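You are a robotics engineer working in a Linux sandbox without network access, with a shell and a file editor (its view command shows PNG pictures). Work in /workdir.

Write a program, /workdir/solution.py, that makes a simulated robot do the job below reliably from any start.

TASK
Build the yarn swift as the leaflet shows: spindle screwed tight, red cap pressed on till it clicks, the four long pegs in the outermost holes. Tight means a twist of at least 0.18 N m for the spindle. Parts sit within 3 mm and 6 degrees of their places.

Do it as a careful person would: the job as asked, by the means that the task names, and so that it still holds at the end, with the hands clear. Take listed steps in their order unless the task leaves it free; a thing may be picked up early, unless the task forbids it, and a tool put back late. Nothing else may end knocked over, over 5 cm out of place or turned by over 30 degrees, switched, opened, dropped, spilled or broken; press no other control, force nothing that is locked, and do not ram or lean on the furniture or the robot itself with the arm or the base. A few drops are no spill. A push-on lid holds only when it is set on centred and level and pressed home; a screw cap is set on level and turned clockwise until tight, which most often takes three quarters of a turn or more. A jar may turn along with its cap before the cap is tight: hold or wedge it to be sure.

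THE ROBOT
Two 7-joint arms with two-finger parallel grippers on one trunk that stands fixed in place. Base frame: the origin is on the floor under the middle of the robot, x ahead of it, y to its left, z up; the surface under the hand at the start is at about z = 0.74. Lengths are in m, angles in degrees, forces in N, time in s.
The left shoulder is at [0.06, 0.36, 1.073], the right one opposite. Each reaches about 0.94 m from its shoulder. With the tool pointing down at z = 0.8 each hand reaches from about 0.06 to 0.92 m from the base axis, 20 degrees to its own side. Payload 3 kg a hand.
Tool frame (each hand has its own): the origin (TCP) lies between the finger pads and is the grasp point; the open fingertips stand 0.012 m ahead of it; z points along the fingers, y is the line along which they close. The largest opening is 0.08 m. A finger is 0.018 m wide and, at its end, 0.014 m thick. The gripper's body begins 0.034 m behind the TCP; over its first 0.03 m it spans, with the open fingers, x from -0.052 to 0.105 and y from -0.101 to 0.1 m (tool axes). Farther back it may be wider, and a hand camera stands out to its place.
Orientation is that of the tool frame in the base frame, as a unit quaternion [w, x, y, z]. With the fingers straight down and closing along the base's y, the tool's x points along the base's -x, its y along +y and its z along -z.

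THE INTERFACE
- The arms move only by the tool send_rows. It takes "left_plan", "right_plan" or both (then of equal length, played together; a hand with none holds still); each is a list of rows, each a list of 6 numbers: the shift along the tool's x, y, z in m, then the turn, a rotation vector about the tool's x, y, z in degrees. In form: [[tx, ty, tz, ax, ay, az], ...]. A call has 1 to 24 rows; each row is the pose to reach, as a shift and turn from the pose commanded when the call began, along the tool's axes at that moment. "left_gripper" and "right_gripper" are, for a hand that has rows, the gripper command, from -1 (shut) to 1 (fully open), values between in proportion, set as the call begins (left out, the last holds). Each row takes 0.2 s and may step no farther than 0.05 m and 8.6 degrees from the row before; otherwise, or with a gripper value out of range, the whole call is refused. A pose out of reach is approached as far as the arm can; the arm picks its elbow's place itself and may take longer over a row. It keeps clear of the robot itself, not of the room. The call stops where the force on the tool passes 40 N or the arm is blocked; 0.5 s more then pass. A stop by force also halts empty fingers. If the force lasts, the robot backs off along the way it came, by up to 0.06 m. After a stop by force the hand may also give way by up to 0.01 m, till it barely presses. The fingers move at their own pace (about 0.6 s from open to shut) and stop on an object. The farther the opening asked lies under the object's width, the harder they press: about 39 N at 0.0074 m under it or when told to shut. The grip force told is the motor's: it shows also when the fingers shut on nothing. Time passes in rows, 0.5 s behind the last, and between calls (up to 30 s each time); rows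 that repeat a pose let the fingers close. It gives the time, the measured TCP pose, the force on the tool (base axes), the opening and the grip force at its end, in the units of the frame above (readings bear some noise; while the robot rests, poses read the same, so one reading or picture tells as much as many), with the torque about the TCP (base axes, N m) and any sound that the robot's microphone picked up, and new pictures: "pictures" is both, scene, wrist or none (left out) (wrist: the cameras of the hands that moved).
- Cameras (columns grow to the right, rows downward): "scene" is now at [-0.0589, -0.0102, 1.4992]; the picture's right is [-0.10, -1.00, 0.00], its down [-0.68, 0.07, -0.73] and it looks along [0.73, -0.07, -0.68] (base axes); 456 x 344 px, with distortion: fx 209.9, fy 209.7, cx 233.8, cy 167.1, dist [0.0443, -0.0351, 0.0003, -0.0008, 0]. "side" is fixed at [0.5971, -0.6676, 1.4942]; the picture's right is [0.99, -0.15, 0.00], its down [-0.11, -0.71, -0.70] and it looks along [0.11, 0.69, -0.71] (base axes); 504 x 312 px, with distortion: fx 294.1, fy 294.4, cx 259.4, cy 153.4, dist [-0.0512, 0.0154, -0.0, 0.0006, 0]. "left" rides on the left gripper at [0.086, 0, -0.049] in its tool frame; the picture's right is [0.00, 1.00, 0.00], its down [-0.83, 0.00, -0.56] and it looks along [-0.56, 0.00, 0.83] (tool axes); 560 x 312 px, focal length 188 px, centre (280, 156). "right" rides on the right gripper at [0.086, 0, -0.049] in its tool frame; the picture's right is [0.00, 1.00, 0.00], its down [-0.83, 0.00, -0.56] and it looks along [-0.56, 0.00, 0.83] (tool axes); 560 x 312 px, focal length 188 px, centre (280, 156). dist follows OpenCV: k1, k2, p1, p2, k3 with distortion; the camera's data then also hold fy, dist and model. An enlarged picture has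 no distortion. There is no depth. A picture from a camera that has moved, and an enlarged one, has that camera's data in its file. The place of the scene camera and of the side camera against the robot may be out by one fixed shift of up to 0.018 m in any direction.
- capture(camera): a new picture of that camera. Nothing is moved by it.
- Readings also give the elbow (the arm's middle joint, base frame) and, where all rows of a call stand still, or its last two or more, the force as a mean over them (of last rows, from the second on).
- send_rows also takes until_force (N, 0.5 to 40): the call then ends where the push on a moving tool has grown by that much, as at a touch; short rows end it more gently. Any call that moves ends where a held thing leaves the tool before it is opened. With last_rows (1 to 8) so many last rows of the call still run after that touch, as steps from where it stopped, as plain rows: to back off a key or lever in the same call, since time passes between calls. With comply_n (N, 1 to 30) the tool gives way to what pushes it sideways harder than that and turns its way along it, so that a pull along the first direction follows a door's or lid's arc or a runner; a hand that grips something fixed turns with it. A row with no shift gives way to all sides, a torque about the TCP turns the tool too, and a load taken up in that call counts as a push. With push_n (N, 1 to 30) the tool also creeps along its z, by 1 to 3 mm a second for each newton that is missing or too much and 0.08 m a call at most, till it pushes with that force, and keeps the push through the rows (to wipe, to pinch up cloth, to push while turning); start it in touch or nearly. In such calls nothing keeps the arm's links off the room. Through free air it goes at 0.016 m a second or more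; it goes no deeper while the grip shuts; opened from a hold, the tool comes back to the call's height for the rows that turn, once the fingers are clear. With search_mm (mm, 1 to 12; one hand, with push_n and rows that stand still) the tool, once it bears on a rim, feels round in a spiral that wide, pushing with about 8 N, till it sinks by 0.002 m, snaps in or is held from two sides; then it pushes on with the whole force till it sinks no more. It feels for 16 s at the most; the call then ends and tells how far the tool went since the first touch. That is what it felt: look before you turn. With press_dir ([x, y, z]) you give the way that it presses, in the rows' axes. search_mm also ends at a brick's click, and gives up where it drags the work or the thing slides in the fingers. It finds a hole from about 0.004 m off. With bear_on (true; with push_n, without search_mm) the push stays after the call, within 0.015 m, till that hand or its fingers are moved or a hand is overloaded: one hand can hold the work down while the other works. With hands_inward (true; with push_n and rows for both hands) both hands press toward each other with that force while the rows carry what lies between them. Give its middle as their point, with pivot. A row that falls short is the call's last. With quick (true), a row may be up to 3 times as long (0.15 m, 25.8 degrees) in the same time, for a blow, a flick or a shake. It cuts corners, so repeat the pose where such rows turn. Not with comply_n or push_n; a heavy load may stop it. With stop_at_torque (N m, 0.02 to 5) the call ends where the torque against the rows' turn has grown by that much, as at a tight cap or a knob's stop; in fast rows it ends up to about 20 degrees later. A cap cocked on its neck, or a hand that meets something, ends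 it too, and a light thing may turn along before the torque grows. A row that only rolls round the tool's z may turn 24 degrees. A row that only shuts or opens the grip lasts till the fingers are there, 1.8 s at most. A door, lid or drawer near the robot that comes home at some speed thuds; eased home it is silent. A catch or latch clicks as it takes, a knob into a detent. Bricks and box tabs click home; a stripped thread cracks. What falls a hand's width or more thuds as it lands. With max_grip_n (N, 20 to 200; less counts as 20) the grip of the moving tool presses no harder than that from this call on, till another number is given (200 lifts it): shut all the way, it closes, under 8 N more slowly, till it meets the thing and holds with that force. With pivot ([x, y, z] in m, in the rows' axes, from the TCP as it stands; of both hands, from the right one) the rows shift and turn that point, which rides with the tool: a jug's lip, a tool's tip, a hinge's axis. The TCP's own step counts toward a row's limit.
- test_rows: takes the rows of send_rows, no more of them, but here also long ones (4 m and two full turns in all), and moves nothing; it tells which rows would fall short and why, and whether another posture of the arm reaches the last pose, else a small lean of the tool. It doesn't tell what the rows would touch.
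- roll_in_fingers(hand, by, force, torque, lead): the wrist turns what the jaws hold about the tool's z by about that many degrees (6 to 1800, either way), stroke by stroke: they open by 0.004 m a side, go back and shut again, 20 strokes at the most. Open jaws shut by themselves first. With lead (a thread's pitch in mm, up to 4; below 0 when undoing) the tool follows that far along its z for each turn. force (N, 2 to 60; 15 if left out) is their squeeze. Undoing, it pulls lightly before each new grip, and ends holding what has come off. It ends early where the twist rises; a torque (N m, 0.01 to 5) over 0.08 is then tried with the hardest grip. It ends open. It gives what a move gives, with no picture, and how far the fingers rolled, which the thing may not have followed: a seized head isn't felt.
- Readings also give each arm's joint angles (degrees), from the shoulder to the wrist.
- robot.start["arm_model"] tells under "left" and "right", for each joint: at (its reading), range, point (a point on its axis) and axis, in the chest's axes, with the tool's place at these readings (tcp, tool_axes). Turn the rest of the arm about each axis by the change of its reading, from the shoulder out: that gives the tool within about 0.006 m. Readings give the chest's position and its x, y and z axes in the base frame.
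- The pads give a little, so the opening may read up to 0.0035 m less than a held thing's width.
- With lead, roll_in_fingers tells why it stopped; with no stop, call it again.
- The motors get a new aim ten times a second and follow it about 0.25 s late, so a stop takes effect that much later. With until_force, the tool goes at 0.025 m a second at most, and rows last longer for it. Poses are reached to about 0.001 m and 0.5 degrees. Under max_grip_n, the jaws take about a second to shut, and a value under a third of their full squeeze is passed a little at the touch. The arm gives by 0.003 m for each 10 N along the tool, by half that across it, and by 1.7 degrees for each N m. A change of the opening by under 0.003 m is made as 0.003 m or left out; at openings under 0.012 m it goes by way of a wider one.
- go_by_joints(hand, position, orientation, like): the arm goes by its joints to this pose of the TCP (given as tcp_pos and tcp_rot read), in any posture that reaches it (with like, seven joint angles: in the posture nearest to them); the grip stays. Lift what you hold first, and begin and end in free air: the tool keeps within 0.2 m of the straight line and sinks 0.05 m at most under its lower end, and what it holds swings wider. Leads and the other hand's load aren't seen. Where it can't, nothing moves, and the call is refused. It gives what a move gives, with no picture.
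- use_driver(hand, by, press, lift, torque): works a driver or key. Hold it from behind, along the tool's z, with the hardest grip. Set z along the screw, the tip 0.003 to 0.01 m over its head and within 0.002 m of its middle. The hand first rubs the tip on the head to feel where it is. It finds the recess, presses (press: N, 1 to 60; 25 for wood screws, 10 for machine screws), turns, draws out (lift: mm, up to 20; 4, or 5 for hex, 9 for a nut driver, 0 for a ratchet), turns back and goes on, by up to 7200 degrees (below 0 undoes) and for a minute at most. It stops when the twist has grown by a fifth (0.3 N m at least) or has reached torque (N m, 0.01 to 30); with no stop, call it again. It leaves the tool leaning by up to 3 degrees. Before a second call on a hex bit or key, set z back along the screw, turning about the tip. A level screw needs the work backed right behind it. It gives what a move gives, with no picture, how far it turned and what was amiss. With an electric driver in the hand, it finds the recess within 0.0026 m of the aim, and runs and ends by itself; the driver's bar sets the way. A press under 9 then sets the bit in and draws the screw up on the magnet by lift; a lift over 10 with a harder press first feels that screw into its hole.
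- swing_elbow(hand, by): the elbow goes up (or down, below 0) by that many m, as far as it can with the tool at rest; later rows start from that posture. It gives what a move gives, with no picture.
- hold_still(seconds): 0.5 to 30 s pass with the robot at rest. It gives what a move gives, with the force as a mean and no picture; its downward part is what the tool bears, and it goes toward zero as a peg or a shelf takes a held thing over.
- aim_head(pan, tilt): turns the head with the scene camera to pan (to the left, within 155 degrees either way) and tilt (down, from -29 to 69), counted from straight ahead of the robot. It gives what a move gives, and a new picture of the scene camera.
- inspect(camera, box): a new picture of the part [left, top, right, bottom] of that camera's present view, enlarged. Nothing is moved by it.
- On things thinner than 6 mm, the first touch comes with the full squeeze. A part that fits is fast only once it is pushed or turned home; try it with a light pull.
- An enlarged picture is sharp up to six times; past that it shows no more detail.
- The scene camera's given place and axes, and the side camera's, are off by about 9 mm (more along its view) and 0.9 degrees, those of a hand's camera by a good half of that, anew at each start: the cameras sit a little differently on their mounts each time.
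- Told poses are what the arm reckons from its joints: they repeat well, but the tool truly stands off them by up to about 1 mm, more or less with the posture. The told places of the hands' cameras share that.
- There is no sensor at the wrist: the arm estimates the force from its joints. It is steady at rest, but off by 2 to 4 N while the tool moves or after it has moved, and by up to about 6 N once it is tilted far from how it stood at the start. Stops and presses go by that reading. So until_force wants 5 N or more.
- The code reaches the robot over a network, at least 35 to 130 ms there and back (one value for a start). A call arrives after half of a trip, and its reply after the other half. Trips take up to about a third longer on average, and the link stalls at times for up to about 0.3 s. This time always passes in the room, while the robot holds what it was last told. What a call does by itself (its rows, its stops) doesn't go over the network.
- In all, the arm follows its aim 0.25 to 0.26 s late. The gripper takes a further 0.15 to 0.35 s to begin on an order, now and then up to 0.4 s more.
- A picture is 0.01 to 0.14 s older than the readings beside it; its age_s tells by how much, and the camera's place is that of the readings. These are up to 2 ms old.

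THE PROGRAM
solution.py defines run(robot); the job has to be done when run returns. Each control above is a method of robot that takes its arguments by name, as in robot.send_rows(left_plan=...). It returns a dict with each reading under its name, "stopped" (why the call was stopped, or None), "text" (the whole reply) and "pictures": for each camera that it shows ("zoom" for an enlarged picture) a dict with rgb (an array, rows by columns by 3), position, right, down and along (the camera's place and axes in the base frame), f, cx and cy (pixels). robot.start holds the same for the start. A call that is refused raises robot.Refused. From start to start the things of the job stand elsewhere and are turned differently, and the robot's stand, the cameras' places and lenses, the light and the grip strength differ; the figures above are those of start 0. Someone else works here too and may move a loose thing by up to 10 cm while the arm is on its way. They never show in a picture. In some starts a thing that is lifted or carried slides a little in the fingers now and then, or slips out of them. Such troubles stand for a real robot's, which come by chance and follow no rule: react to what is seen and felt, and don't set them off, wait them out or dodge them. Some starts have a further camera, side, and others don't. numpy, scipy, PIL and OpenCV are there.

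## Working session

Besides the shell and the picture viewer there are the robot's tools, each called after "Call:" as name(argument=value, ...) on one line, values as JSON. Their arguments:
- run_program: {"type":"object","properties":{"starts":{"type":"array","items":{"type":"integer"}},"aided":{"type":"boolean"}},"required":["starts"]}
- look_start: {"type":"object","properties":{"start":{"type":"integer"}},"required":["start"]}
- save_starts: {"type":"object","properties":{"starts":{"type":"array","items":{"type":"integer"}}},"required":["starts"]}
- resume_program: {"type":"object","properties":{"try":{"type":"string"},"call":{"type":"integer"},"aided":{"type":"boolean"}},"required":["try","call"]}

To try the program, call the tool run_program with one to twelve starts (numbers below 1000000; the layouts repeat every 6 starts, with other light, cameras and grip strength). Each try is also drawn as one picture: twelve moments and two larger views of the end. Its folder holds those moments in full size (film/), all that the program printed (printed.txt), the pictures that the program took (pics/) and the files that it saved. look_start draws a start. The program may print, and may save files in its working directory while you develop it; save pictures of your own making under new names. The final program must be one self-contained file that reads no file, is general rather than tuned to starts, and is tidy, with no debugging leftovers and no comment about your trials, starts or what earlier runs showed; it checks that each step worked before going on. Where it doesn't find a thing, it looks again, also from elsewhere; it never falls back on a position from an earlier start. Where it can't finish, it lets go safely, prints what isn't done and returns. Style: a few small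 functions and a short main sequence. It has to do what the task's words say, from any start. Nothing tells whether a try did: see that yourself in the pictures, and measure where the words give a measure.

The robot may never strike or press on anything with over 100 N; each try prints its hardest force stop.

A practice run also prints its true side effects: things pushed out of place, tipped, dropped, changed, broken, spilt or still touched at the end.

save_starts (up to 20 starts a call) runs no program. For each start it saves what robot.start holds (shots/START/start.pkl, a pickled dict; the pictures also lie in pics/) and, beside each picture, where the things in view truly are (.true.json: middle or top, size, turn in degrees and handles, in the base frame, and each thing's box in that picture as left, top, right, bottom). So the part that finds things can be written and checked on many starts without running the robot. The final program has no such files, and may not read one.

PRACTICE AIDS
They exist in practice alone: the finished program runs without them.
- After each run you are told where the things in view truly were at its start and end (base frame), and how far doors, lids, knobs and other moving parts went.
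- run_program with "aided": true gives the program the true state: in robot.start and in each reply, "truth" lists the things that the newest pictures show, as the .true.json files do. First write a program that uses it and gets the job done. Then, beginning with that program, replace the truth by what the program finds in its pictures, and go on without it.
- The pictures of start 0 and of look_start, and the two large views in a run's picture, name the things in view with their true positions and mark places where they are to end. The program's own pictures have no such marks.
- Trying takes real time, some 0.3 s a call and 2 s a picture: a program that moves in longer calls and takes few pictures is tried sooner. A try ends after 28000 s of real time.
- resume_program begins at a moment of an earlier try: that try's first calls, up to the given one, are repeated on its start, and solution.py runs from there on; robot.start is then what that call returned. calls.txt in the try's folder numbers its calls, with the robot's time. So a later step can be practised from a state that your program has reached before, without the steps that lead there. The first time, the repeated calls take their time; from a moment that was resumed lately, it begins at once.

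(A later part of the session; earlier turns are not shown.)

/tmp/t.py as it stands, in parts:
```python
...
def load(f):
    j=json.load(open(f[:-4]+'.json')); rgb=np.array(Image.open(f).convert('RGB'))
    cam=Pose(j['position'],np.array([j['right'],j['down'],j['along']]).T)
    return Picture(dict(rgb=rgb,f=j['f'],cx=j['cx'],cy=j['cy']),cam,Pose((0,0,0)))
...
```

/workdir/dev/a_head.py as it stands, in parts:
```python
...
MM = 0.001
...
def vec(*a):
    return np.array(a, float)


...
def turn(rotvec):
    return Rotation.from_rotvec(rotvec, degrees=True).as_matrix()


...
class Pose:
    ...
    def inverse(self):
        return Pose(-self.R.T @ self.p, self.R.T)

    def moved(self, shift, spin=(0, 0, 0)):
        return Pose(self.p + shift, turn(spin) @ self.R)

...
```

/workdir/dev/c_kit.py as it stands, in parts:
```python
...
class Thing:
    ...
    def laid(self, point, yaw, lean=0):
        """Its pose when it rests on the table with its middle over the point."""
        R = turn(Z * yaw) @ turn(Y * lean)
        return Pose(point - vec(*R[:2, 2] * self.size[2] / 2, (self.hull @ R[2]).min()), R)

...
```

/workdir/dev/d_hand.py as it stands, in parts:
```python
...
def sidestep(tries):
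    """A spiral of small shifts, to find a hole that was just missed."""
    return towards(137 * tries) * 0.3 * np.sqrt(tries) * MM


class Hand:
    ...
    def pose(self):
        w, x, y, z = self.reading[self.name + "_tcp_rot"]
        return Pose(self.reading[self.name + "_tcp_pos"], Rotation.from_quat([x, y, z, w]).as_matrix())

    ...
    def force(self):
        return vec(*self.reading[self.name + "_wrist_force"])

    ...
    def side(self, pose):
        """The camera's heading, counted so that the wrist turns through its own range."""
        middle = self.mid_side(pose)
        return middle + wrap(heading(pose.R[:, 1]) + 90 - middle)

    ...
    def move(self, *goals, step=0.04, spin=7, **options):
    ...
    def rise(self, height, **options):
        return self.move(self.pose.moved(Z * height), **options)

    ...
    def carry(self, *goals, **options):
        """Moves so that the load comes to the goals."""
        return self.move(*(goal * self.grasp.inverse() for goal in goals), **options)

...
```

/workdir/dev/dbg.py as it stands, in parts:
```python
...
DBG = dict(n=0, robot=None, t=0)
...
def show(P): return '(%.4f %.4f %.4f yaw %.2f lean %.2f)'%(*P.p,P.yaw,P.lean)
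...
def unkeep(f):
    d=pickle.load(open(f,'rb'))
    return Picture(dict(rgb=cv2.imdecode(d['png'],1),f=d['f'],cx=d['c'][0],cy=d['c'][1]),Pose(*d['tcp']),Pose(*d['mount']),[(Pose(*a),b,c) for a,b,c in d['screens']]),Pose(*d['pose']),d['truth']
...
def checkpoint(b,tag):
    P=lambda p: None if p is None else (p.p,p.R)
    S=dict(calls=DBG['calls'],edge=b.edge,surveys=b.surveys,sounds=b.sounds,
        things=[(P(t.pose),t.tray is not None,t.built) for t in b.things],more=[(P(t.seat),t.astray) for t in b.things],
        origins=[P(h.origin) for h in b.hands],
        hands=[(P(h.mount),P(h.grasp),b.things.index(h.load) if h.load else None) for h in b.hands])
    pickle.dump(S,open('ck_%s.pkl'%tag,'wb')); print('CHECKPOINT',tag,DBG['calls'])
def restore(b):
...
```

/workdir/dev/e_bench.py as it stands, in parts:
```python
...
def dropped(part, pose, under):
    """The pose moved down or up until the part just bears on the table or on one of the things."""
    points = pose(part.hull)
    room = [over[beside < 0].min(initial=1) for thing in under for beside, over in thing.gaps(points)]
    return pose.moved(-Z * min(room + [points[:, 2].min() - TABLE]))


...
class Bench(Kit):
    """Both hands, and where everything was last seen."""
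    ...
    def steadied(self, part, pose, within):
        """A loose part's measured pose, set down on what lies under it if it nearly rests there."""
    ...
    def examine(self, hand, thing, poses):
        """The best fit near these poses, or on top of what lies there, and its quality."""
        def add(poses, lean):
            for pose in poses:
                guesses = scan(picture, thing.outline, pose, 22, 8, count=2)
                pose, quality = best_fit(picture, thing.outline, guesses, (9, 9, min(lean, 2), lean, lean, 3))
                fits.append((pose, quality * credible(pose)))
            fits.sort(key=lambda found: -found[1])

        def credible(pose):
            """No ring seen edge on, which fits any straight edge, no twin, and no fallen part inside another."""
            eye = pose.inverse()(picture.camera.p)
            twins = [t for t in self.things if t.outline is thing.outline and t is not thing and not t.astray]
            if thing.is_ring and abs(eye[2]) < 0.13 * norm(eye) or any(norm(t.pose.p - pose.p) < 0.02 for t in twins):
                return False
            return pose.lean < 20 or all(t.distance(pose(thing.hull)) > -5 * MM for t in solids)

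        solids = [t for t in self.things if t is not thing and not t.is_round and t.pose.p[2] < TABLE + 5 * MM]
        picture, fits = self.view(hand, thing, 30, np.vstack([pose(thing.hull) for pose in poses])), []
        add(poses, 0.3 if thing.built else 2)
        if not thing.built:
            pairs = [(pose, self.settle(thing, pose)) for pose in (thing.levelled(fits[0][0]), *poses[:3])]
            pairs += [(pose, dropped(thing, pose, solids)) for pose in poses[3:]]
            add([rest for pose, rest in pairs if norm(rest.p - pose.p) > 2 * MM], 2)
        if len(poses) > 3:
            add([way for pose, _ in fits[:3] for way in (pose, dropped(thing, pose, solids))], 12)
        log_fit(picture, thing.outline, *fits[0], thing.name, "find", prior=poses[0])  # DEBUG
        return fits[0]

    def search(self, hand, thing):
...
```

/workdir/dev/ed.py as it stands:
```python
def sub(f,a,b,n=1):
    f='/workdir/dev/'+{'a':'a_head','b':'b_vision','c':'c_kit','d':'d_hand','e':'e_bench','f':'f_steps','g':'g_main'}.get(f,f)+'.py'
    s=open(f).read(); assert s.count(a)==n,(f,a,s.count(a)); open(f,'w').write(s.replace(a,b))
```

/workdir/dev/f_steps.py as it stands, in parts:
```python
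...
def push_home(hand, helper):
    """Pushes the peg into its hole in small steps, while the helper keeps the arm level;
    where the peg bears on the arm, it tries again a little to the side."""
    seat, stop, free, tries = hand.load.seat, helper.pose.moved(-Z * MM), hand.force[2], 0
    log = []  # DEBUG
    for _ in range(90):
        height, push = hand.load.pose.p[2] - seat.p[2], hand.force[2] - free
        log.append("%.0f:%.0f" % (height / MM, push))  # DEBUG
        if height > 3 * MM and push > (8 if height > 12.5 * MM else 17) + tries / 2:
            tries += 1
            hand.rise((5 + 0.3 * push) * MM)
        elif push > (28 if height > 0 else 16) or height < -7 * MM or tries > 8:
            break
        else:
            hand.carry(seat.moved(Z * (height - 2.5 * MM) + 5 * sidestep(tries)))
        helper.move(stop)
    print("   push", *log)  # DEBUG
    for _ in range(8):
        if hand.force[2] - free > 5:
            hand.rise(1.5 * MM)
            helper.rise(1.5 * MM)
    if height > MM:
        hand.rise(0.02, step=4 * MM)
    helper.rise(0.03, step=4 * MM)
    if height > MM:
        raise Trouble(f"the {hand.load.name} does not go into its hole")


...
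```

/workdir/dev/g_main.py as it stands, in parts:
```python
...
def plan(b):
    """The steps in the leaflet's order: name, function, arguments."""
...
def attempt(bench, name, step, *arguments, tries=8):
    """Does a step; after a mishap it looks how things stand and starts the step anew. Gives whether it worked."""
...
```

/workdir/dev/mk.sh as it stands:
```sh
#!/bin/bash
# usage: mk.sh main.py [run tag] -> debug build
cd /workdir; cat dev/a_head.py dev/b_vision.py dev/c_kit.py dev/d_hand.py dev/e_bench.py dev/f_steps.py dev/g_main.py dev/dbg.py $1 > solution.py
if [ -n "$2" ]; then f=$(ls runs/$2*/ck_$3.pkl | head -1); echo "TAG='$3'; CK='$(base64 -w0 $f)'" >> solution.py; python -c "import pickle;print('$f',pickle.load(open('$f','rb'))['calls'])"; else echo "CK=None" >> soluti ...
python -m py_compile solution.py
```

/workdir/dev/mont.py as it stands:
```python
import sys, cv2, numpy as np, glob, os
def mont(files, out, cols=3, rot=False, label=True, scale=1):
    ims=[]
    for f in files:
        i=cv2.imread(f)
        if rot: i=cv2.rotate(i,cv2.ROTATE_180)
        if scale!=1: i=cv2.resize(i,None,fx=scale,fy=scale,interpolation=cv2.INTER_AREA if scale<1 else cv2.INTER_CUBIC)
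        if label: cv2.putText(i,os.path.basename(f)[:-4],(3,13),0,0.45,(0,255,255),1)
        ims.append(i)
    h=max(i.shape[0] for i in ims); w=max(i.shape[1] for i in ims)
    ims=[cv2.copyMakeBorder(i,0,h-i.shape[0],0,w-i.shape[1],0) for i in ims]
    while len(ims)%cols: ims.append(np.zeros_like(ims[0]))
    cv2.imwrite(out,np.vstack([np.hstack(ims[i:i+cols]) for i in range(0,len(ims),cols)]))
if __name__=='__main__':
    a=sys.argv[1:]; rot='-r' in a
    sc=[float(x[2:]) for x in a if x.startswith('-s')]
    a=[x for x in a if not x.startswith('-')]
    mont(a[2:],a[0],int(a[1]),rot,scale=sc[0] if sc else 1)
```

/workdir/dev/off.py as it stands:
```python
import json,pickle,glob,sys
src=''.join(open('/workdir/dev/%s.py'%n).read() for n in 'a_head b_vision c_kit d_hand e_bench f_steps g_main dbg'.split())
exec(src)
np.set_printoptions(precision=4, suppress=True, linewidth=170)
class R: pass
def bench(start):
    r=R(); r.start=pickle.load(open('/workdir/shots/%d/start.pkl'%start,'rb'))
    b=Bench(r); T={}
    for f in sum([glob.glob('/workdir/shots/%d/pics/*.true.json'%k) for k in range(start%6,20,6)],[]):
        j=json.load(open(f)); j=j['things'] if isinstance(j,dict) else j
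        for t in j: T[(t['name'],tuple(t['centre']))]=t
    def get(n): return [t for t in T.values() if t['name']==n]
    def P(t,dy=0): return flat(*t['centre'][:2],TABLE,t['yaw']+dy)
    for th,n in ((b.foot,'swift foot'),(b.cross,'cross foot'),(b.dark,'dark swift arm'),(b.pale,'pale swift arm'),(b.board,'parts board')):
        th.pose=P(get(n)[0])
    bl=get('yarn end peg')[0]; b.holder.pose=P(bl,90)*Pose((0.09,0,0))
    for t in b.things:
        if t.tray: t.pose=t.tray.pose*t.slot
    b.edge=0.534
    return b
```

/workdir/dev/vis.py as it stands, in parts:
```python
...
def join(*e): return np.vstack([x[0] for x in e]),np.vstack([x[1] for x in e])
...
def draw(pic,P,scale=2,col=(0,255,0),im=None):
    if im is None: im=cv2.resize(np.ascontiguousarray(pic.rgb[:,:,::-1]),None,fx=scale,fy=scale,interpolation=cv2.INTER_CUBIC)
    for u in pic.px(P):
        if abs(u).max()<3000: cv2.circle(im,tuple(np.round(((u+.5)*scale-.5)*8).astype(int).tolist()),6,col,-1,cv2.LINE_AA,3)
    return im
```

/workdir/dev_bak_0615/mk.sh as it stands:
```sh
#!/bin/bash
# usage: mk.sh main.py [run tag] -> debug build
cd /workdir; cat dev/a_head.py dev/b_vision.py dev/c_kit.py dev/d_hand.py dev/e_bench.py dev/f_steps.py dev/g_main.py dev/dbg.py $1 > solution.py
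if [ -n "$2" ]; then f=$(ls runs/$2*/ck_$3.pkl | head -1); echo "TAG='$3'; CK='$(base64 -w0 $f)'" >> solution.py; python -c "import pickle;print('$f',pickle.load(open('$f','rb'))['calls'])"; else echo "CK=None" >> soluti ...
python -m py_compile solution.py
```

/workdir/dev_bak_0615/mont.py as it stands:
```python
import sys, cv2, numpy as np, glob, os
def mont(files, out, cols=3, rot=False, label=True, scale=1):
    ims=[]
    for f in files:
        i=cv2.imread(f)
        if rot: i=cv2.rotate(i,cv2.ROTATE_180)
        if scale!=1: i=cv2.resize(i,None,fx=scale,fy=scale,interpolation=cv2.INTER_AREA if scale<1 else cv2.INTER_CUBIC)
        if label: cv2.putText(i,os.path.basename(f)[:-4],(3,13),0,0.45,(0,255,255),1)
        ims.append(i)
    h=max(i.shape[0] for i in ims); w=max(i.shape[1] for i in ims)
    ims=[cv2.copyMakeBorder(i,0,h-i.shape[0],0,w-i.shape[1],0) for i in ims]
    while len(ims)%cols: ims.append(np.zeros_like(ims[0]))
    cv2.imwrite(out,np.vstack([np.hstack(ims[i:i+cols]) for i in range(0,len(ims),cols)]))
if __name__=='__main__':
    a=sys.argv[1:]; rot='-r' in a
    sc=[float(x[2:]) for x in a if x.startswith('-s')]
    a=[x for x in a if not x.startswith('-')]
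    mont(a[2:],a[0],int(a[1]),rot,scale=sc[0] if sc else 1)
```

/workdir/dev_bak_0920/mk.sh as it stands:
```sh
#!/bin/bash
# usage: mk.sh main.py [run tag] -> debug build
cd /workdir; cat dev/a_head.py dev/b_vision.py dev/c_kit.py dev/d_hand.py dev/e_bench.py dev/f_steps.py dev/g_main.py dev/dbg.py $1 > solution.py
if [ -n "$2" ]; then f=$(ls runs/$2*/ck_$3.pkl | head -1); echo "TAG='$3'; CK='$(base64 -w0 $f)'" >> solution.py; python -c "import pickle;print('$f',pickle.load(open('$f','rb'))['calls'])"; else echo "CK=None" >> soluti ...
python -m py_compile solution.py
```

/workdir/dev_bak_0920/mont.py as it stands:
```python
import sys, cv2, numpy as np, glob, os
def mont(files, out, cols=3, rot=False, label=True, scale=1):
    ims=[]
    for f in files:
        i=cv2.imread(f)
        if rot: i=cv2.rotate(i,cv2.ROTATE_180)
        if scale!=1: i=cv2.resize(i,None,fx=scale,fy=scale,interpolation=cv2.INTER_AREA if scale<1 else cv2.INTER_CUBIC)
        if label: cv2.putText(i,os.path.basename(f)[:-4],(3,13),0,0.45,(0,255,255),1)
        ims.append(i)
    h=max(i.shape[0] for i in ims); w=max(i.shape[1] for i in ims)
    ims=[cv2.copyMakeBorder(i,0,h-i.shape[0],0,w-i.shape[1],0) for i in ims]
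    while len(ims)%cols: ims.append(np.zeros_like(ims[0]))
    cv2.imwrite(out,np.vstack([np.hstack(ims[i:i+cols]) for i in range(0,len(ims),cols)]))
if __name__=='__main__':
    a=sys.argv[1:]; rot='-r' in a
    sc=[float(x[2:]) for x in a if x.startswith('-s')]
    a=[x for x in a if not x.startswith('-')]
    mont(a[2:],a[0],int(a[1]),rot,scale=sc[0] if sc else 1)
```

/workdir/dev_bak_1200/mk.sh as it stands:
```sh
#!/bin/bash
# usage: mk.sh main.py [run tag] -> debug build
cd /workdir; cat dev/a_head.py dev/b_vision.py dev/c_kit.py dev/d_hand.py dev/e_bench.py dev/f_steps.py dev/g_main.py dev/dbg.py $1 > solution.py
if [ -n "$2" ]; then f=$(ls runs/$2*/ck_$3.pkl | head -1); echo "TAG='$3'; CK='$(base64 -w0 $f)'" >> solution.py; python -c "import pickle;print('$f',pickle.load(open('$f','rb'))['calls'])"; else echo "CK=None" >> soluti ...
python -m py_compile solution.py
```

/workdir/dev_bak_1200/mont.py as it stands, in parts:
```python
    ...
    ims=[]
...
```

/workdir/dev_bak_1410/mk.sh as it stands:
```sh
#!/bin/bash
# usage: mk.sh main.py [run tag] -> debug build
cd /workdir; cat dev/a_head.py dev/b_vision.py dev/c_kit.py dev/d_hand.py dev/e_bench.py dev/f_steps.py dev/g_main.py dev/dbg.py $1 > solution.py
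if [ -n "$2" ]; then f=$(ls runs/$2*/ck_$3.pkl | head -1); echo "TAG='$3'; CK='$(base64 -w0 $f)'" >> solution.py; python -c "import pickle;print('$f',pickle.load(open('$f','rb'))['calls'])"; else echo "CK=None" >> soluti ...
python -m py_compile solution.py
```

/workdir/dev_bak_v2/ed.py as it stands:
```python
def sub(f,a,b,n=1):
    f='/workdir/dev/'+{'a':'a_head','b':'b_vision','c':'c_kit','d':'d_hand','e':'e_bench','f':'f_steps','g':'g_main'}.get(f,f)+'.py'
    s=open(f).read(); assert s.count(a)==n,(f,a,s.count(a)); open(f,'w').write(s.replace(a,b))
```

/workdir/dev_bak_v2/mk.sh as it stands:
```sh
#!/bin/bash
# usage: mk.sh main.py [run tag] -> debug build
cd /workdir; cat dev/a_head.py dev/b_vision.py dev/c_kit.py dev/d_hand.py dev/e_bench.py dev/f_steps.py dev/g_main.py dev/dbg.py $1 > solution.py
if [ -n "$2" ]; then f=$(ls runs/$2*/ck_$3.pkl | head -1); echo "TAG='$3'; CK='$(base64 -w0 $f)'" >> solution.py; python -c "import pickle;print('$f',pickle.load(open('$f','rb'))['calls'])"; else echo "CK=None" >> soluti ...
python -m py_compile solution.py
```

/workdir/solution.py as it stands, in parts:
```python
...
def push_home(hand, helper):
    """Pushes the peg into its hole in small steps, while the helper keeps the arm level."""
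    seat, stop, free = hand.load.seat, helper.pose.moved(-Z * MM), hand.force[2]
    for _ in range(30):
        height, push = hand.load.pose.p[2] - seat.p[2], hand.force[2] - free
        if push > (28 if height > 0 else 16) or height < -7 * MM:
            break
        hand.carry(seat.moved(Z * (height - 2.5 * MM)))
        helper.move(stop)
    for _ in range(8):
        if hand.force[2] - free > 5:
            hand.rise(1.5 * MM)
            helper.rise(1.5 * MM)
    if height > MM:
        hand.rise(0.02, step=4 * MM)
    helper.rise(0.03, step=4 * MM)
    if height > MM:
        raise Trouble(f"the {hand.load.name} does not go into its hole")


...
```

View /workdir/pics/a.png

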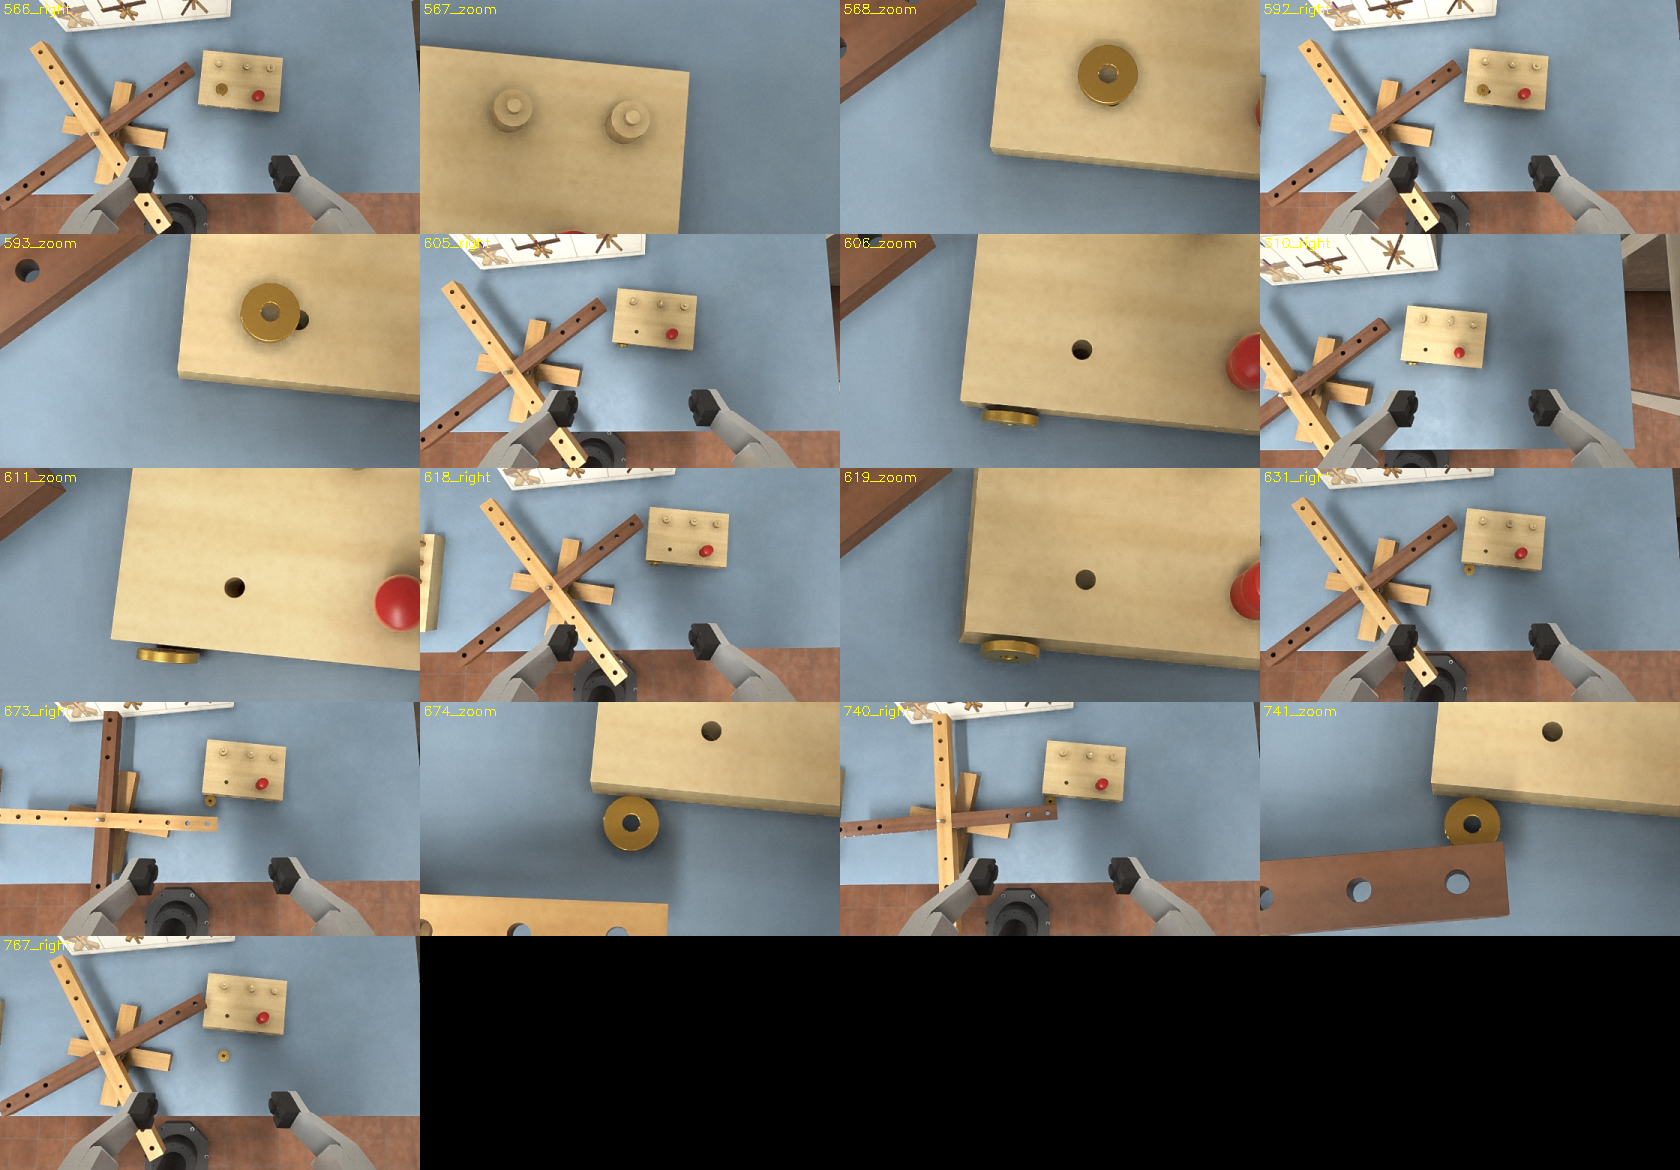

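```bash
cd /workdir; cat > dev/m12.py <<'E'
TAGS='p1 p2 foot cross spindle tight spacer bearing dark pale washer cap pegs blue cap2 finish'.split()
_ph=push_home
OFF=[(0,2.8,0),(0,-2.8,3),(2.8,0,0),(0,2.5,-3),(-2,-2,0)]
def push_home(hand,helper):
    if OFF:
        o=vec(*OFF.pop(0))*MM; print('OFFSET',o/MM)
        hand.grasp=hand.pose.inverse()*hand.load.pose.moved(o); hand.load.pose=hand.pose*hand.grasp
    _ph(hand,helper)
def run(robot):
    DBG['keep']=1
    b=Bench(robot); restore(b)
    for tag,step in list(zip(TAGS,plan(b)))[12:]:
        if not attempt(b,*step,tries=4):
            print('FAILED',tag); break
        checkpoint(b,tag)
    else: print('ALL DONE')
    print(' '*2100+'.')
E
dev/mk.sh dev/m12.py 076 cap
```

```text
runs/076_start55/ck_cap.pkl 457
```

Call:
resume_program(try="076_start55", call=457, aided=true)

```text
start 55: the program ran to its end; ended at 1551 s after 520 calls; force stops 0; side effects: none; picture: runs/078_start55/film.png
truly, at the start (base frame, m): swift foot middle [0.769, -0.037, 0.75], turned -95.0 degrees; cross foot middle [0.809, 0.166, 0.75], turned -3.0 degrees; spacer ring middle [0.865, -0.287, 0.777], turned -89.0 degrees; bearing washer middle [0.866, -0.352, 0.774], turned -89.0 degrees; top washer middle [0.867, -0.407, 0.774], turned -89.0 degrees; dark swift arm middle [0.681, -0.121, 0.748], turned -96.0 degrees; pale swift arm middle [0.571, -0.049, 0.748], turned -89.0 degrees; skein peg middle [0.721, 0.277, 0.798], turned -61.0 degrees; skein peg middle [0.76, 0.299, 0.798], turned -61.0 degrees; skein peg middle [0.8, 0.321, 0.798], turned -61.0 degrees; skein peg middle [0.839, 0.343, 0.798], turned -61.0 degrees; yarn end peg middle [0.682, 0.255, 0.773], turned -61.0 degrees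; spindle middle [0.795, -0.303, 0.786], turned -89.0 degrees; spindle cap middle [0.797, -0.383, 0.776], turned -89.0 degrees; peg holder middle [0.76, 0.299, 0.75], turned -61.0 degrees; parts board middle [0.831, -0.342, 0.758], turned -89.0 degrees
truly, at the end (base frame, m): swift foot middle [0.684, -0.02, 0.75], turned -103.0 degrees; cross foot middle [0.685, -0.02, 0.75], turned -13.0 degrees; spacer ring middle [0.684, -0.02, 0.781], turned -95.0 degrees; bearing washer middle [0.684, -0.02, 0.788], turned -152.0 degrees; top washer middle [0.684, -0.02, 0.809], turned 150.0 degrees; dark swift arm middle [0.684, -0.02, 0.799], turned -180.0 degrees; pale swift arm middle [0.684, -0.02, 0.799], turned -90.0 degrees; skein peg middle [0.708, 0.25, 0.767], turned 149.0 degrees; skein peg middle [0.893, -0.018, 0.845], turned -59.0 degrees; skein peg middle [0.675, 0.293, 0.763], turned -31.0 degrees; skein peg middle [0.684, 0.19, 0.847], turned 33.0 degrees; yarn end peg middle [0.681, 0.255, 0.773], turned -62.0 degrees; spindle middle [0.684, -0.02, 0.782], turned -115.0 degrees; spindle cap middle [0.684, -0.02, 0.825], turned -82.0 degrees; peg holder middle [0.76, 0.299, 0.75], turned -61.0 degrees; leaflet middle [1.076, 0.067, 0.873], turned -89.0 degrees
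true [0.675, 0.293] bot 0.737 yaw -31.0 tilt 110 find
  fit 86 skein peg 1 q=0.72 (0.7369 0.2956 0.7652 yaw -119.70 lean 87.44) true [0.708, 0.25] bot 0.759 yaw 149.0 tilt 90 find
  fit 87 skein peg 1 q=0.29 (0.7374 0.2966 0.7656 yaw -118.42 lean 87.42) true [0.708, 0.25] bot 0.759 yaw 149.0 tilt 90
skein pegs: the skein peg 1 is not seen where it should be
CHECKPOINT trouble977 977
FAILED pegs
                                                                                                                                                                                                                                                                                                                                                                                                                                                                                                                                                                                                                                                                                                                                                                                                                                                                                                                                                                                                                                                                                                                                                                                                                                                                                                                                                                                                                                                                                                                                                                                                                                                                                                                                                                                                                                                                                                                                                                                                                                                                                  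                                                                                                  .
```

```bash
cd /workdir; cp cand_v2.py solution.py; grep -v "q=0.[0-4].*find" runs/078_start55/printed.txt | grep -v " arm q=" | cut -c1-330 | head -60
```

```text
  fit 4 skein peg 1 q=0.83 (0.7213 0.2770 0.7459 yaw 26.01 lean 0.15) true [0.721, 0.277] bot 0.746 yaw -61.0 tilt 0
  fit 5 held skein peg 1 q=0.60 (0.6870 0.1663 0.8367 yaw 130.15 lean 0.73) true [0.687, 0.165] bot 0.837 yaw 43.0 tilt 0
  fit 6 held skein peg 1 q=0.65 (0.6866 0.1625 0.8164 yaw 130.16 lean 1.32) true [0.687, 0.164] bot 0.816 yaw 43.0 tilt 1
  fit 7 held skein peg 1 q=0.78 (0.6867 0.1626 0.8163 yaw 130.16 lean 1.17) true [0.687, 0.164] bot 0.816 yaw 43.0 tilt 1 wide
OFFSET [0.  2.8 0. ]
   push 20:0 16:0 15:1 13:5 12:9 12:16 12:19 17:5 15:6 14:8 13:12 18:1 15:1 14:3 13:9 12:12 11:17 11:22 17:7 15:8 14:8 12:12 12:16 12:22 17:6 15:6 14:7 12:12 12:14 11:19 11:22 16:7 14:10 13:11 16:1 15:1 13:4 12:7 11:12 10:16 10:18 7:19 7:21 11:10 10:10 9:9 7:12 7:18 6:23 11:8 9:8 7:10 6:12 6:16 3:17 2:19 -1:21
  fit 9 skein peg 1 q=0.17 (0.6799 0.1868 0.7919 yaw 129.99 lean 2.90) true [0.698, 0.25] bot 0.756 yaw 171.0 tilt 118
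skein pegs: the skein peg 1 is not seen where it should be
CHECKPOINT trouble621 621
  fit 10 parts board q=0.99 (0.8319 -0.3424 0.7400 yaw -88.80 lean 0.18) true [0.831, -0.342] bot 0.740 yaw -89.0 tilt 0 ['0.99']
  fit 11 peg holder q=0.82 (0.7607 0.2995 0.7403 yaw 29.25 lean 0.59) true [0.76, 0.299] bot 0.740 yaw -61.0 tilt 0 ['0.82']
  fit 12 peg holder q=0.82 (0.7607 0.2994 0.7403 yaw 29.25 lean 0.57) true [0.76, 0.299] bot 0.740 yaw -61.0 tilt 0 ['0.82']
  fit 13 peg holder q=0.46 (0.8251 -0.0137 0.7412 yaw 178.35 lean 1.65) true [0.76, 0.299] bot 0.740 yaw -61.0 tilt 0 ['0.46']
  fit 14 peg holder q=0.45 (0.8219 -0.0328 0.7394 yaw -0.85 lean 0.90) true [0.76, 0.299] bot 0.740 yaw -61.0 tilt 0 ['0.45']
  fit 15 peg holder q=0.36 (0.8960 0.7457 0.7396 yaw -0.03 lean 0.07) true [0.76, 0.299] bot 0.740 yaw -61.0 tilt 0 ['0.36']
  fit 28 skein peg 1 q=0.68 (0.7173 0.2986 0.7719 yaw -108.09 lean 67.85) true [0.76, 0.299] bot 0.746 yaw -61.0 tilt 0 find
  fit 30 skein peg 2 q=0.90 (0.7603 0.2984 0.7459 yaw 29.32 lean 0.07) true [0.76, 0.299] bot 0.746 yaw -61.0 tilt 0
  fit 31 held skein peg 2 q=0.62 (0.6884 0.1663 0.8358 yaw 120.28 lean 0.88) true [0.688, 0.164] bot 0.835 yaw 30.0 tilt 0
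  fit 32 held skein peg 2 q=0.77 (0.6884 0.1658 0.8358 yaw 120.28 lean 0.78) true [0.688, 0.164] bot 0.835 yaw 30.0 tilt 0 wide
  fit 33 held skein peg 2 q=0.66 (0.6886 0.1618 0.8164 yaw 120.28 lean 1.23) true [0.689, 0.162] bot 0.816 yaw 30.0 tilt 1
OFFSET [ 0.  -2.8  3. ]
   push 22:0 20:0 17:1 16:5 15:7 14:10 19:3 17:3 16:4 15:8 14:11 19:2 17:2 15:1 13:7 12:9 11:10 8:11 6:9 3:8 2:10 1:13 0:21 0:17 -3:13 -4:14 -5:19
  fit 35 skein peg 2 q=0.88 (0.6861 0.1907 0.7940 yaw 120.01 lean 1.45) true [0.686, 0.189] bot 0.792 yaw 30.0 tilt 2
  fit 39 skein peg 3 q=0.91 (0.7997 0.3201 0.7458 yaw 31.57 lean 0.03) true [0.8, 0.321] bot 0.746 yaw -61.0 tilt 0
  fit 40 held skein peg 3 q=0.30 (0.6835 0.1634 0.8353 yaw 119.95 lean 0.34) true [0.684, 0.164] bot 0.821 yaw 31.0 tilt 0
  fit 41 held skein peg 3 q=0.85 (0.6835 0.1633 0.8205 yaw 119.92 lean 0.07) true [0.684, 0.164] bot 0.821 yaw 31.0 tilt 0 wide
  fit 42 held skein peg 3 q=0.86 (0.6828 0.1640 0.8175 yaw 120.41 lean 0.29) true [0.683, 0.165] bot 0.818 yaw 32.0 tilt 0
OFFSET [2.8 0.  0. ]
   push 18:0 17:1 15:1 12:4 11:5 10:10 8:14 7:16 6:18 12:6 10:6 8:8 7:12 6:16 6:12 3:11 1:13 0:15 -3:15 -3:17
  fit 44 skein peg 3 q=0.09 (0.6860 0.1848 0.7935 yaw 120.00 lean 0.60) true [0.708, 0.25] bot 0.759 yaw 149.0 tilt 90
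skein pegs: the skein peg 3 is not seen where it should be
CHECKPOINT trouble828 828
  fit 45 parts board q=0.99 (0.8326 -0.3428 0.7412 yaw -88.87 lean 0.36) true [0.831, -0.342] bot 0.740 yaw -89.0 tilt 0 ['0.99']
  fit 46 peg holder q=0.82 (0.7611 0.2990 0.7407 yaw 29.17 lean 0.37) true [0.76, 0.299] bot 0.740 yaw -61.0 tilt 0 ['0.82']
  fit 47 peg holder q=0.84 (0.7611 0.2990 0.7408 yaw 29.16 lean 0.35) true [0.76, 0.299] bot 0.740 yaw -61.0 tilt 0 ['0.84']
  fit 54 skein peg 3 q=0.50 (0.6742 0.0003 0.7666 yaw 166.51 lean 89.75) true [0.893, -0.017] bot 0.792 yaw -59.0 tilt 2 find
  fit 60 skein peg 3 q=0.76 (0.6819 0.2065 0.7671 yaw 58.37 lean 89.83) true [0.708, 0.25] bot 0.759 yaw 149.0 tilt 90 find
  fit 62 skein peg 4 q=0.92 (0.8390 0.3422 0.7458 yaw 26.45 lean 0.14) true [0.839, 0.343] bot 0.746 yaw -61.0 tilt 0
  fit 63 held skein peg 4 q=0.78 (0.6817 0.1634 0.8370 yaw 120.16 lean 0.43) true [0.682, 0.164] bot 0.837 yaw 33.0 tilt 0
  fit 64 held skein peg 4 q=0.70 (0.6826 0.1632 0.8172 yaw 120.16 lean 0.34) true [0.682, 0.164] bot 0.817 yaw 33.0 tilt 1
OFFSET [ 0.   2.5 -3. ]
   push 16:0 14:2 12:1 9:3 8:5 7:10 7:14 6:18 12:6 10:7 8:10 7:12 6:19 12:4 10:4 9:6 7:10 7:14 6:17 6:21 9:5 5:0 3:2 1:3 -1:3 -3:5 -5:6 -7:5
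  fit 66 skein peg 4 q=0.78 (0.6842 0.1891 0.7951 yaw 120.00 lean 0.50) true [0.684, 0.19] bot 0.795 yaw 33.0 tilt 1
  fit 67 skein peg 1 q=0.29 (0.7202 0.2957 0.7700 yaw -116.48 lean 66.25) true [0.675, 0.293] bot 0.737 yaw -31.0 tilt 110
skein pegs: the skein peg 1 is not seen where it should be
CHECKPOINT trouble942 942
  fit 68 parts board q=0.77 (0.8327 -0.3425 0.7409 yaw -88.86 lean 0.36) true [0.831, -0.342] bot 0.740 yaw -89.0 tilt 0 ['0.77']
  fit 69 parts board q=0.76 (0.8327 -0.3424 0.7408 yaw 91.12 lean 0.38) true [0.831, -0.342] bot 0.740 yaw -89.0 tilt 0 ['0.76']
  fit 70 parts board q=0.44 (0.8538 0.7542 0.7401 yaw -0.07 lean 0.06) true [0.831, -0.342] bot 0.740 yaw -89.0 tilt 0 ['0.44']
  fit 71 parts board q=0.31 (0.8633 -0.3135 0.7387 yaw 0.65 lean 1.57) true [0.831, -0.342] bot 0.740 yaw -89.0 tilt 0 ['0.31']
  fit 72 parts board q=0.34 (0.8633 -0.3133 0.7387 yaw -179.36 lean 1.61) true [0.831, -0.342] bot 0.740 yaw -89.0 tilt 0 ['0.34']
  fit 73 parts board q=0.04 (0.9030 0.7711 0.7402 yaw 79.26 lean 0.06) true [0.831, -0.342] bot 0.740 yaw -89.0 tilt 0 ['0.04']
  fit 74 peg holder q=0.91 (0.7607 0.2992 0.7417 yaw 29.20 lean 0.10) true [0.76, 0.299] bot 0.740 yaw -61.0 tilt 0 ['0.91']
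  fit 86 skein peg 1 q=0.72 (0.7369 0.2956 0.7652 yaw -119.70 lean 87.44) true [0.708, 0.25] bot 0.759 yaw 149.0 tilt 90 find
  fit 87 skein peg 1 q=0.29 (0.7374 0.2966 0.7656 yaw -118.42 lean 87.42) true [0.708, 0.25] bot 0.759 yaw 149.0 tilt 90
skein pegs: the skein peg 1 is not seen where it should be
CHECKPOINT trouble977 977
FAILED pegs
                                                                                                                                                                                                                                                                                                                                          
```

```bash
cd /workdir; python - <<'E'
import glob,re,numpy as np,collections
E=collections.defaultdict(list);n=0
for d in sorted(glob.glob('runs/0[4-7]*_*')):
    if d[5:8] in ('041','042','076','078'): continue
    for l in open(d+'/printed.txt'):
        if l.startswith('   push '):
            n+=1
            for w in l.split()[1:]:
                h,f=map(float,w.split(':')); E[int(h)].append(f)
print(n,' '.join('%d:%s'%(h,sorted(map(int,E[h]))[-3:]) for h in range(17,0,-1)))
E
cd runs/078_start55;  python /workdir/dev/mont.py /workdir/pics/a.png 3 fit028.jpg fit060.jpg fit067.jpg fit086.jpg fit087.jpg fit054.jpg; grep "fit \(1[6-9]\|2[0-8]\|7[5-9]\|8[0-6]\) " printed.txt | cut -c1-100
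```

```text
167 17:[3, 3, 4] 16:[2, 2, 2] 15:[2, 2, 2] 14:[2, 2, 3] 13:[4, 4, 5] 12:[8, 8, 9] 11:[9, 9, 10] 10:[12, 12, 12] 9:[11, 12, 12] 8:[14, 14, 15] 7:[13, 14, 15] 6:[14, 14, 15] 5:[13, 14, 14] 4:[14, 14, 14] 3:[12, 14, 15] 2:[13, 13, 13] 1:[14, 14, 14]
  fit 16 dark arm q=0.78 (0.6859 -0.0191 0.7912 yaw 89.26 lean 0.38) true [0.685, -0.019] bot 0.791 
  fit 17 skein peg 1 q=0.24 (0.7398 0.2669 0.7452 yaw 31.30 lean 0.88) true [0.698, 0.25] bot 0.756 
  fit 18 skein peg 1 q=0.35 (0.6636 0.2242 0.8051 yaw 139.81 lean 0.33) true [0.698, 0.25] bot 0.756
  fit 19 skein peg 1 q=0.35 (0.6637 0.2243 0.8046 yaw 117.86 lean 0.30) true [0.698, 0.25] bot 0.756
  fit 20 skein peg 1 q=0.38 (0.6768 0.2158 0.7400 yaw -6.65 lean 1.52) true [0.698, 0.25] bot 0.756 
  fit 21 skein peg 1 q=0.16 (0.7055 0.1098 0.7392 yaw 4.99 lean 0.51) true [0.698, 0.25] bot 0.756 y
  fit 22 skein peg 1 q=0.37 (0.5749 0.0264 0.7711 yaw 0.61 lean 65.51) true [0.698, 0.25] bot 0.756 
  fit 23 skein peg 1 q=0.43 (0.8691 0.3624 0.7399 yaw -0.03 lean 0.05) true [0.839, 0.343] bot 0.746
  fit 24 skein peg 1 q=0.18 (0.8372 -0.0600 0.7690 yaw 9.74 lean 102.20) true [0.698, 0.25] bot 0.75
  fit 25 skein peg 1 q=0.28 (0.6759 -0.1021 0.7412 yaw 78.70 lean 1.65) true [0.698, 0.25] bot 0.756
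  fit 26 skein peg 1 q=0.00 (0.9030 0.3870 0.7400 yaw 0.00 lean 0.00) true [0.839, 0.343] bot 0.746 
  fit 27 skein peg 1 q=0.08 (0.8680 -0.0463 0.7399 yaw -179.76 lean 0.15) true [0.698, 0.25] bot 0.7
  fit 28 skein peg 1 q=0.68 (0.7173 0.2986 0.7719 yaw -108.09 lean 67.85) true [0.76, 0.299] bot 0.7
  fit 75 dark arm q=0.95 (0.6844 -0.0199 0.7912 yaw 0.58 lean 0.40) true [0.684, -0.02] bot 0.790 ya
  fit 76 skein peg 1 q=0.00 (0.8929 -0.0178 0.7929 yaw 40.74 lean 0.00) true [0.893, -0.018] bot 0.7
  fit 77 skein peg 1 q=0.44 (0.6802 0.2568 0.7606 yaw -111.75 lean 0.22) true [0.708, 0.25] bot 0.75
  fit 78 skein peg 1 q=0.33 (0.6632 0.2822 0.7401 yaw -1.80 lean 0.74) true [0.675, 0.293] bot 0.737
  fit 79 skein peg 1 q=0.25 (0.6760 0.2053 0.7470 yaw -174.97 lean 90.14) true [0.708, 0.25] bot 0.7
  fit 80 skein peg 1 q=0.24 (0.6790 0.2907 0.7399 yaw 11.23 lean 1.32) true [0.675, 0.293] bot 0.737
  fit 81 skein peg 1 q=0.28 (0.6559 0.3070 0.7402 yaw 6.70 lean 0.31) true [0.675, 0.293] bot 0.737 
  fit 82 skein peg 1 q=0.39 (0.6828 0.0009 0.8133 yaw 10.13 lean 113.96) true [0.684, 0.19] bot 0.79
  fit 83 skein peg 1 q=0.28 (0.9431 0.7229 0.7471 yaw 0.33 lean 90.39) true [0.675, 0.293] bot 0.737
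  fit 84 skein peg 1 q=0.24 (0.8569 0.8195 0.7471 yaw 78.35 lean 90.26) true [0.675, 0.293] bot 0.73
  fit 85 skein peg 1 q=0.07 (0.9086 0.8207 0.7470 yaw -91.63 lean 89.92) true [0.675, 0.293] bot 0.7
  fit 86 skein peg 1 q=0.72 (0.7369 0.2956 0.7652 yaw -119.70 lean 87.44) true [0.708, 0.25] bot 0.7
```

View /workdir/pics/a.png

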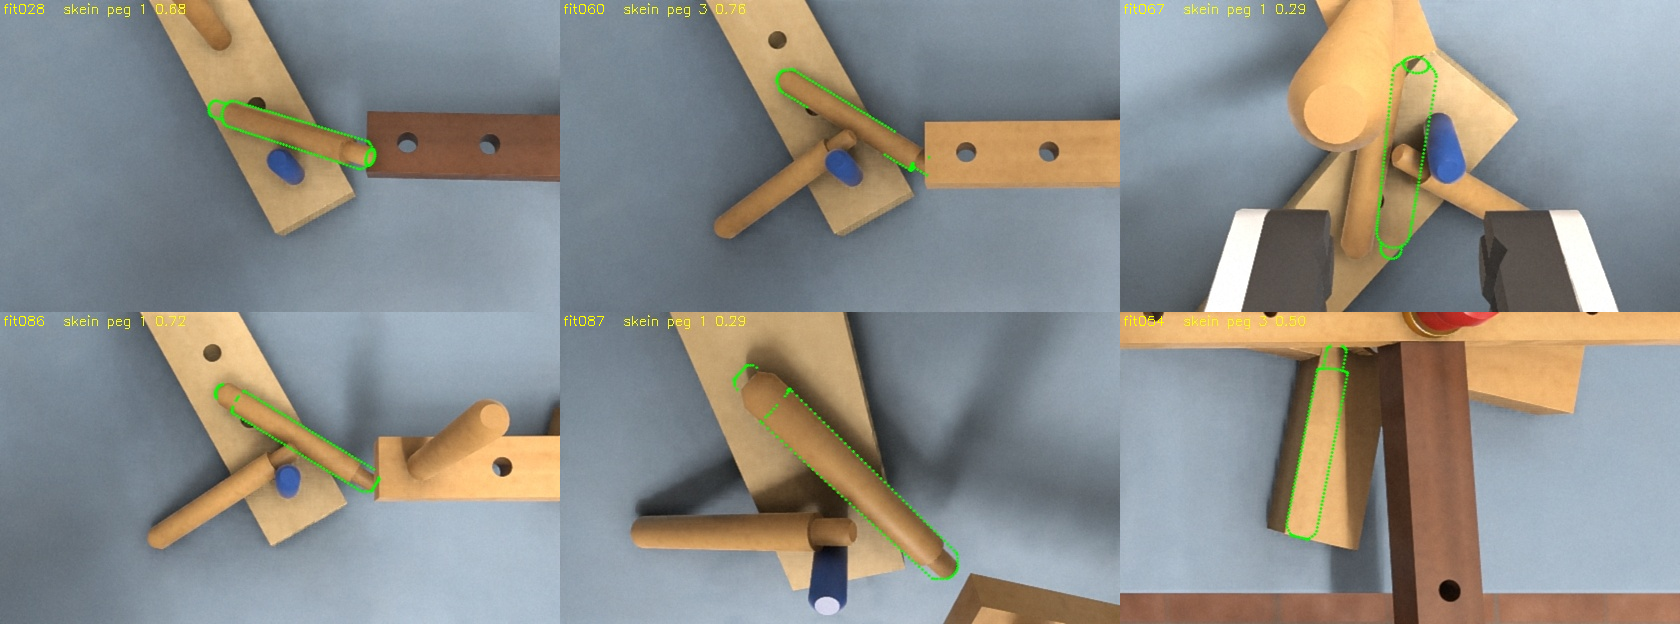

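```bash
cd /workdir; python - <<'E'
exec(open('/workdir/dev/ed.py').read())
sub('f','''    """Pushes the peg into its hole in small steps, while the helper keeps the arm level;
    where the peg bears on the arm, it tries again a little to the side."""
    seat, stop, free, tries = hand.load.seat, helper.pose.moved(-Z * MM), hand.force[2], 0
    log = []  # DEBUG
    for _ in range(90):
        height, push = hand.load.pose.p[2] - seat.p[2], hand.force[2] - free
        log.append("%.0f:%.0f" % (height / MM, push))  # DEBUG
        if height > 3 * MM and push > (8 if height > 12.5 * MM else 17) + tries / 2:
            tries += 1
            hand.rise((5 + 0.3 * push) * MM)
        elif push > (28 if height > 0 else 16) or height < -7 * MM or tries > 8:
            break
        else:
            hand.carry(seat.moved(Z * (height - 2.5 * MM) + 5 * sidestep(tries)))
        helper.move(stop)
''','''    """Pushes the peg into its hole in small steps, while the helper keeps the arm level.
    A push that rises early means that the peg stands beside the hole."""
    seat, stop, free = hand.load.seat, helper.pose.moved(-Z * MM), hand.force[2]
    log = []  # DEBUG
    for _ in range(30):
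        height, push = hand.load.pose.p[2] - seat.p[2], hand.force[2] - free
        log.append("%.0f:%.0f" % (height / MM, push))  # DEBUG
        if push > np.interp(height / MM, (0, 1, 4, 8, 14), (16, 28, 28, 18, 8)) or height < -7 * MM:
            break
        hand.carry(seat.moved(Z * (height - 2.5 * MM)))
        helper.move(stop)
''')
sub('e','''        if len(poses) > 3:
            add([way for pose, _ in fits[:3] for way in (pose, dropped(thing, pose, solids))], 12)
''','''        if len(poses) > 3:
            ways = [pose for pose, _ in fits[:3]]
            ways += [pose * Pose(Z * thing.size[2], turn(X * 180)) for pose in ways if thing.is_slim]
            add(ways + [dropped(thing, pose, solids) for pose in ways], 12)
''')
E
cat > dev/t_flip.py <<'E'
exec(open('/workdir/dev/off.py').read())
import time
log_fit=lambda *a,**k: None
b=bench(1)
for n,ck in ((28,'trouble621'),(60,'trouble828'),(86,'trouble942')):
    CK=base64.b64encode(open('/workdir/runs/078_start55/ck_%s.pkl'%ck,'rb').read()); restore(b)
    pic,pose,T=unkeep('/workdir/runs/078_start55/fit%03d.pkl'%n)
    b.view=lambda *a: pic
    th=b.pegs[2 if n==60 else 0]; t=time.time()
    top=pose(Z*0.052); top[2]=0.76
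    p,q=b.examine(None,th,[th.laid(top,yaw,90) for yaw in range(0,360,15)])
    s=b.steadied(th,p,6*MM)
    print(n,'%.2f'%q,show(p),p(Z*0.052),show(s),'%.1fs'%(time.time()-t),[(t['centre'],t['tilt']) for t in T if t['name']=='skein peg' and t['tilt']>20])
    cv2.imwrite('/workdir/pics/f%d.png'%n,draw(pic,th.outline,p,1))
E
python dev/t_flip.py; python dev/mont.py pics/a.png 3 pics/f28.png pics/f60.png pics/f86.png
```

```text
28 0.68 (0.7172 0.2985 0.7721 yaw -107.55 lean 67.76) [0.6993 0.2538 0.7917] (0.7165 0.2981 0.7707 yaw -111.26 lean 66.00) 12.7s [([0.698, 0.25, 0.789], 118)]
60 0.76 (0.6819 0.2065 0.7671 yaw 58.38 lean 89.83) [0.7093 0.2507 0.7672] (0.6819 0.2065 0.7671 yaw 58.38 lean 89.83) 11.8s [([0.708, 0.25, 0.767], 90), ([0.675, 0.293, 0.763], 110)]
86 0.72 (0.7369 0.2956 0.7652 yaw -119.70 lean 87.57) [0.7092 0.2516 0.7674] (0.7369 0.2956 0.7652 yaw -119.70 lean 87.57) 11.1s [([0.708, 0.25, 0.767], 90), ([0.675, 0.293, 0.763], 110)]
```

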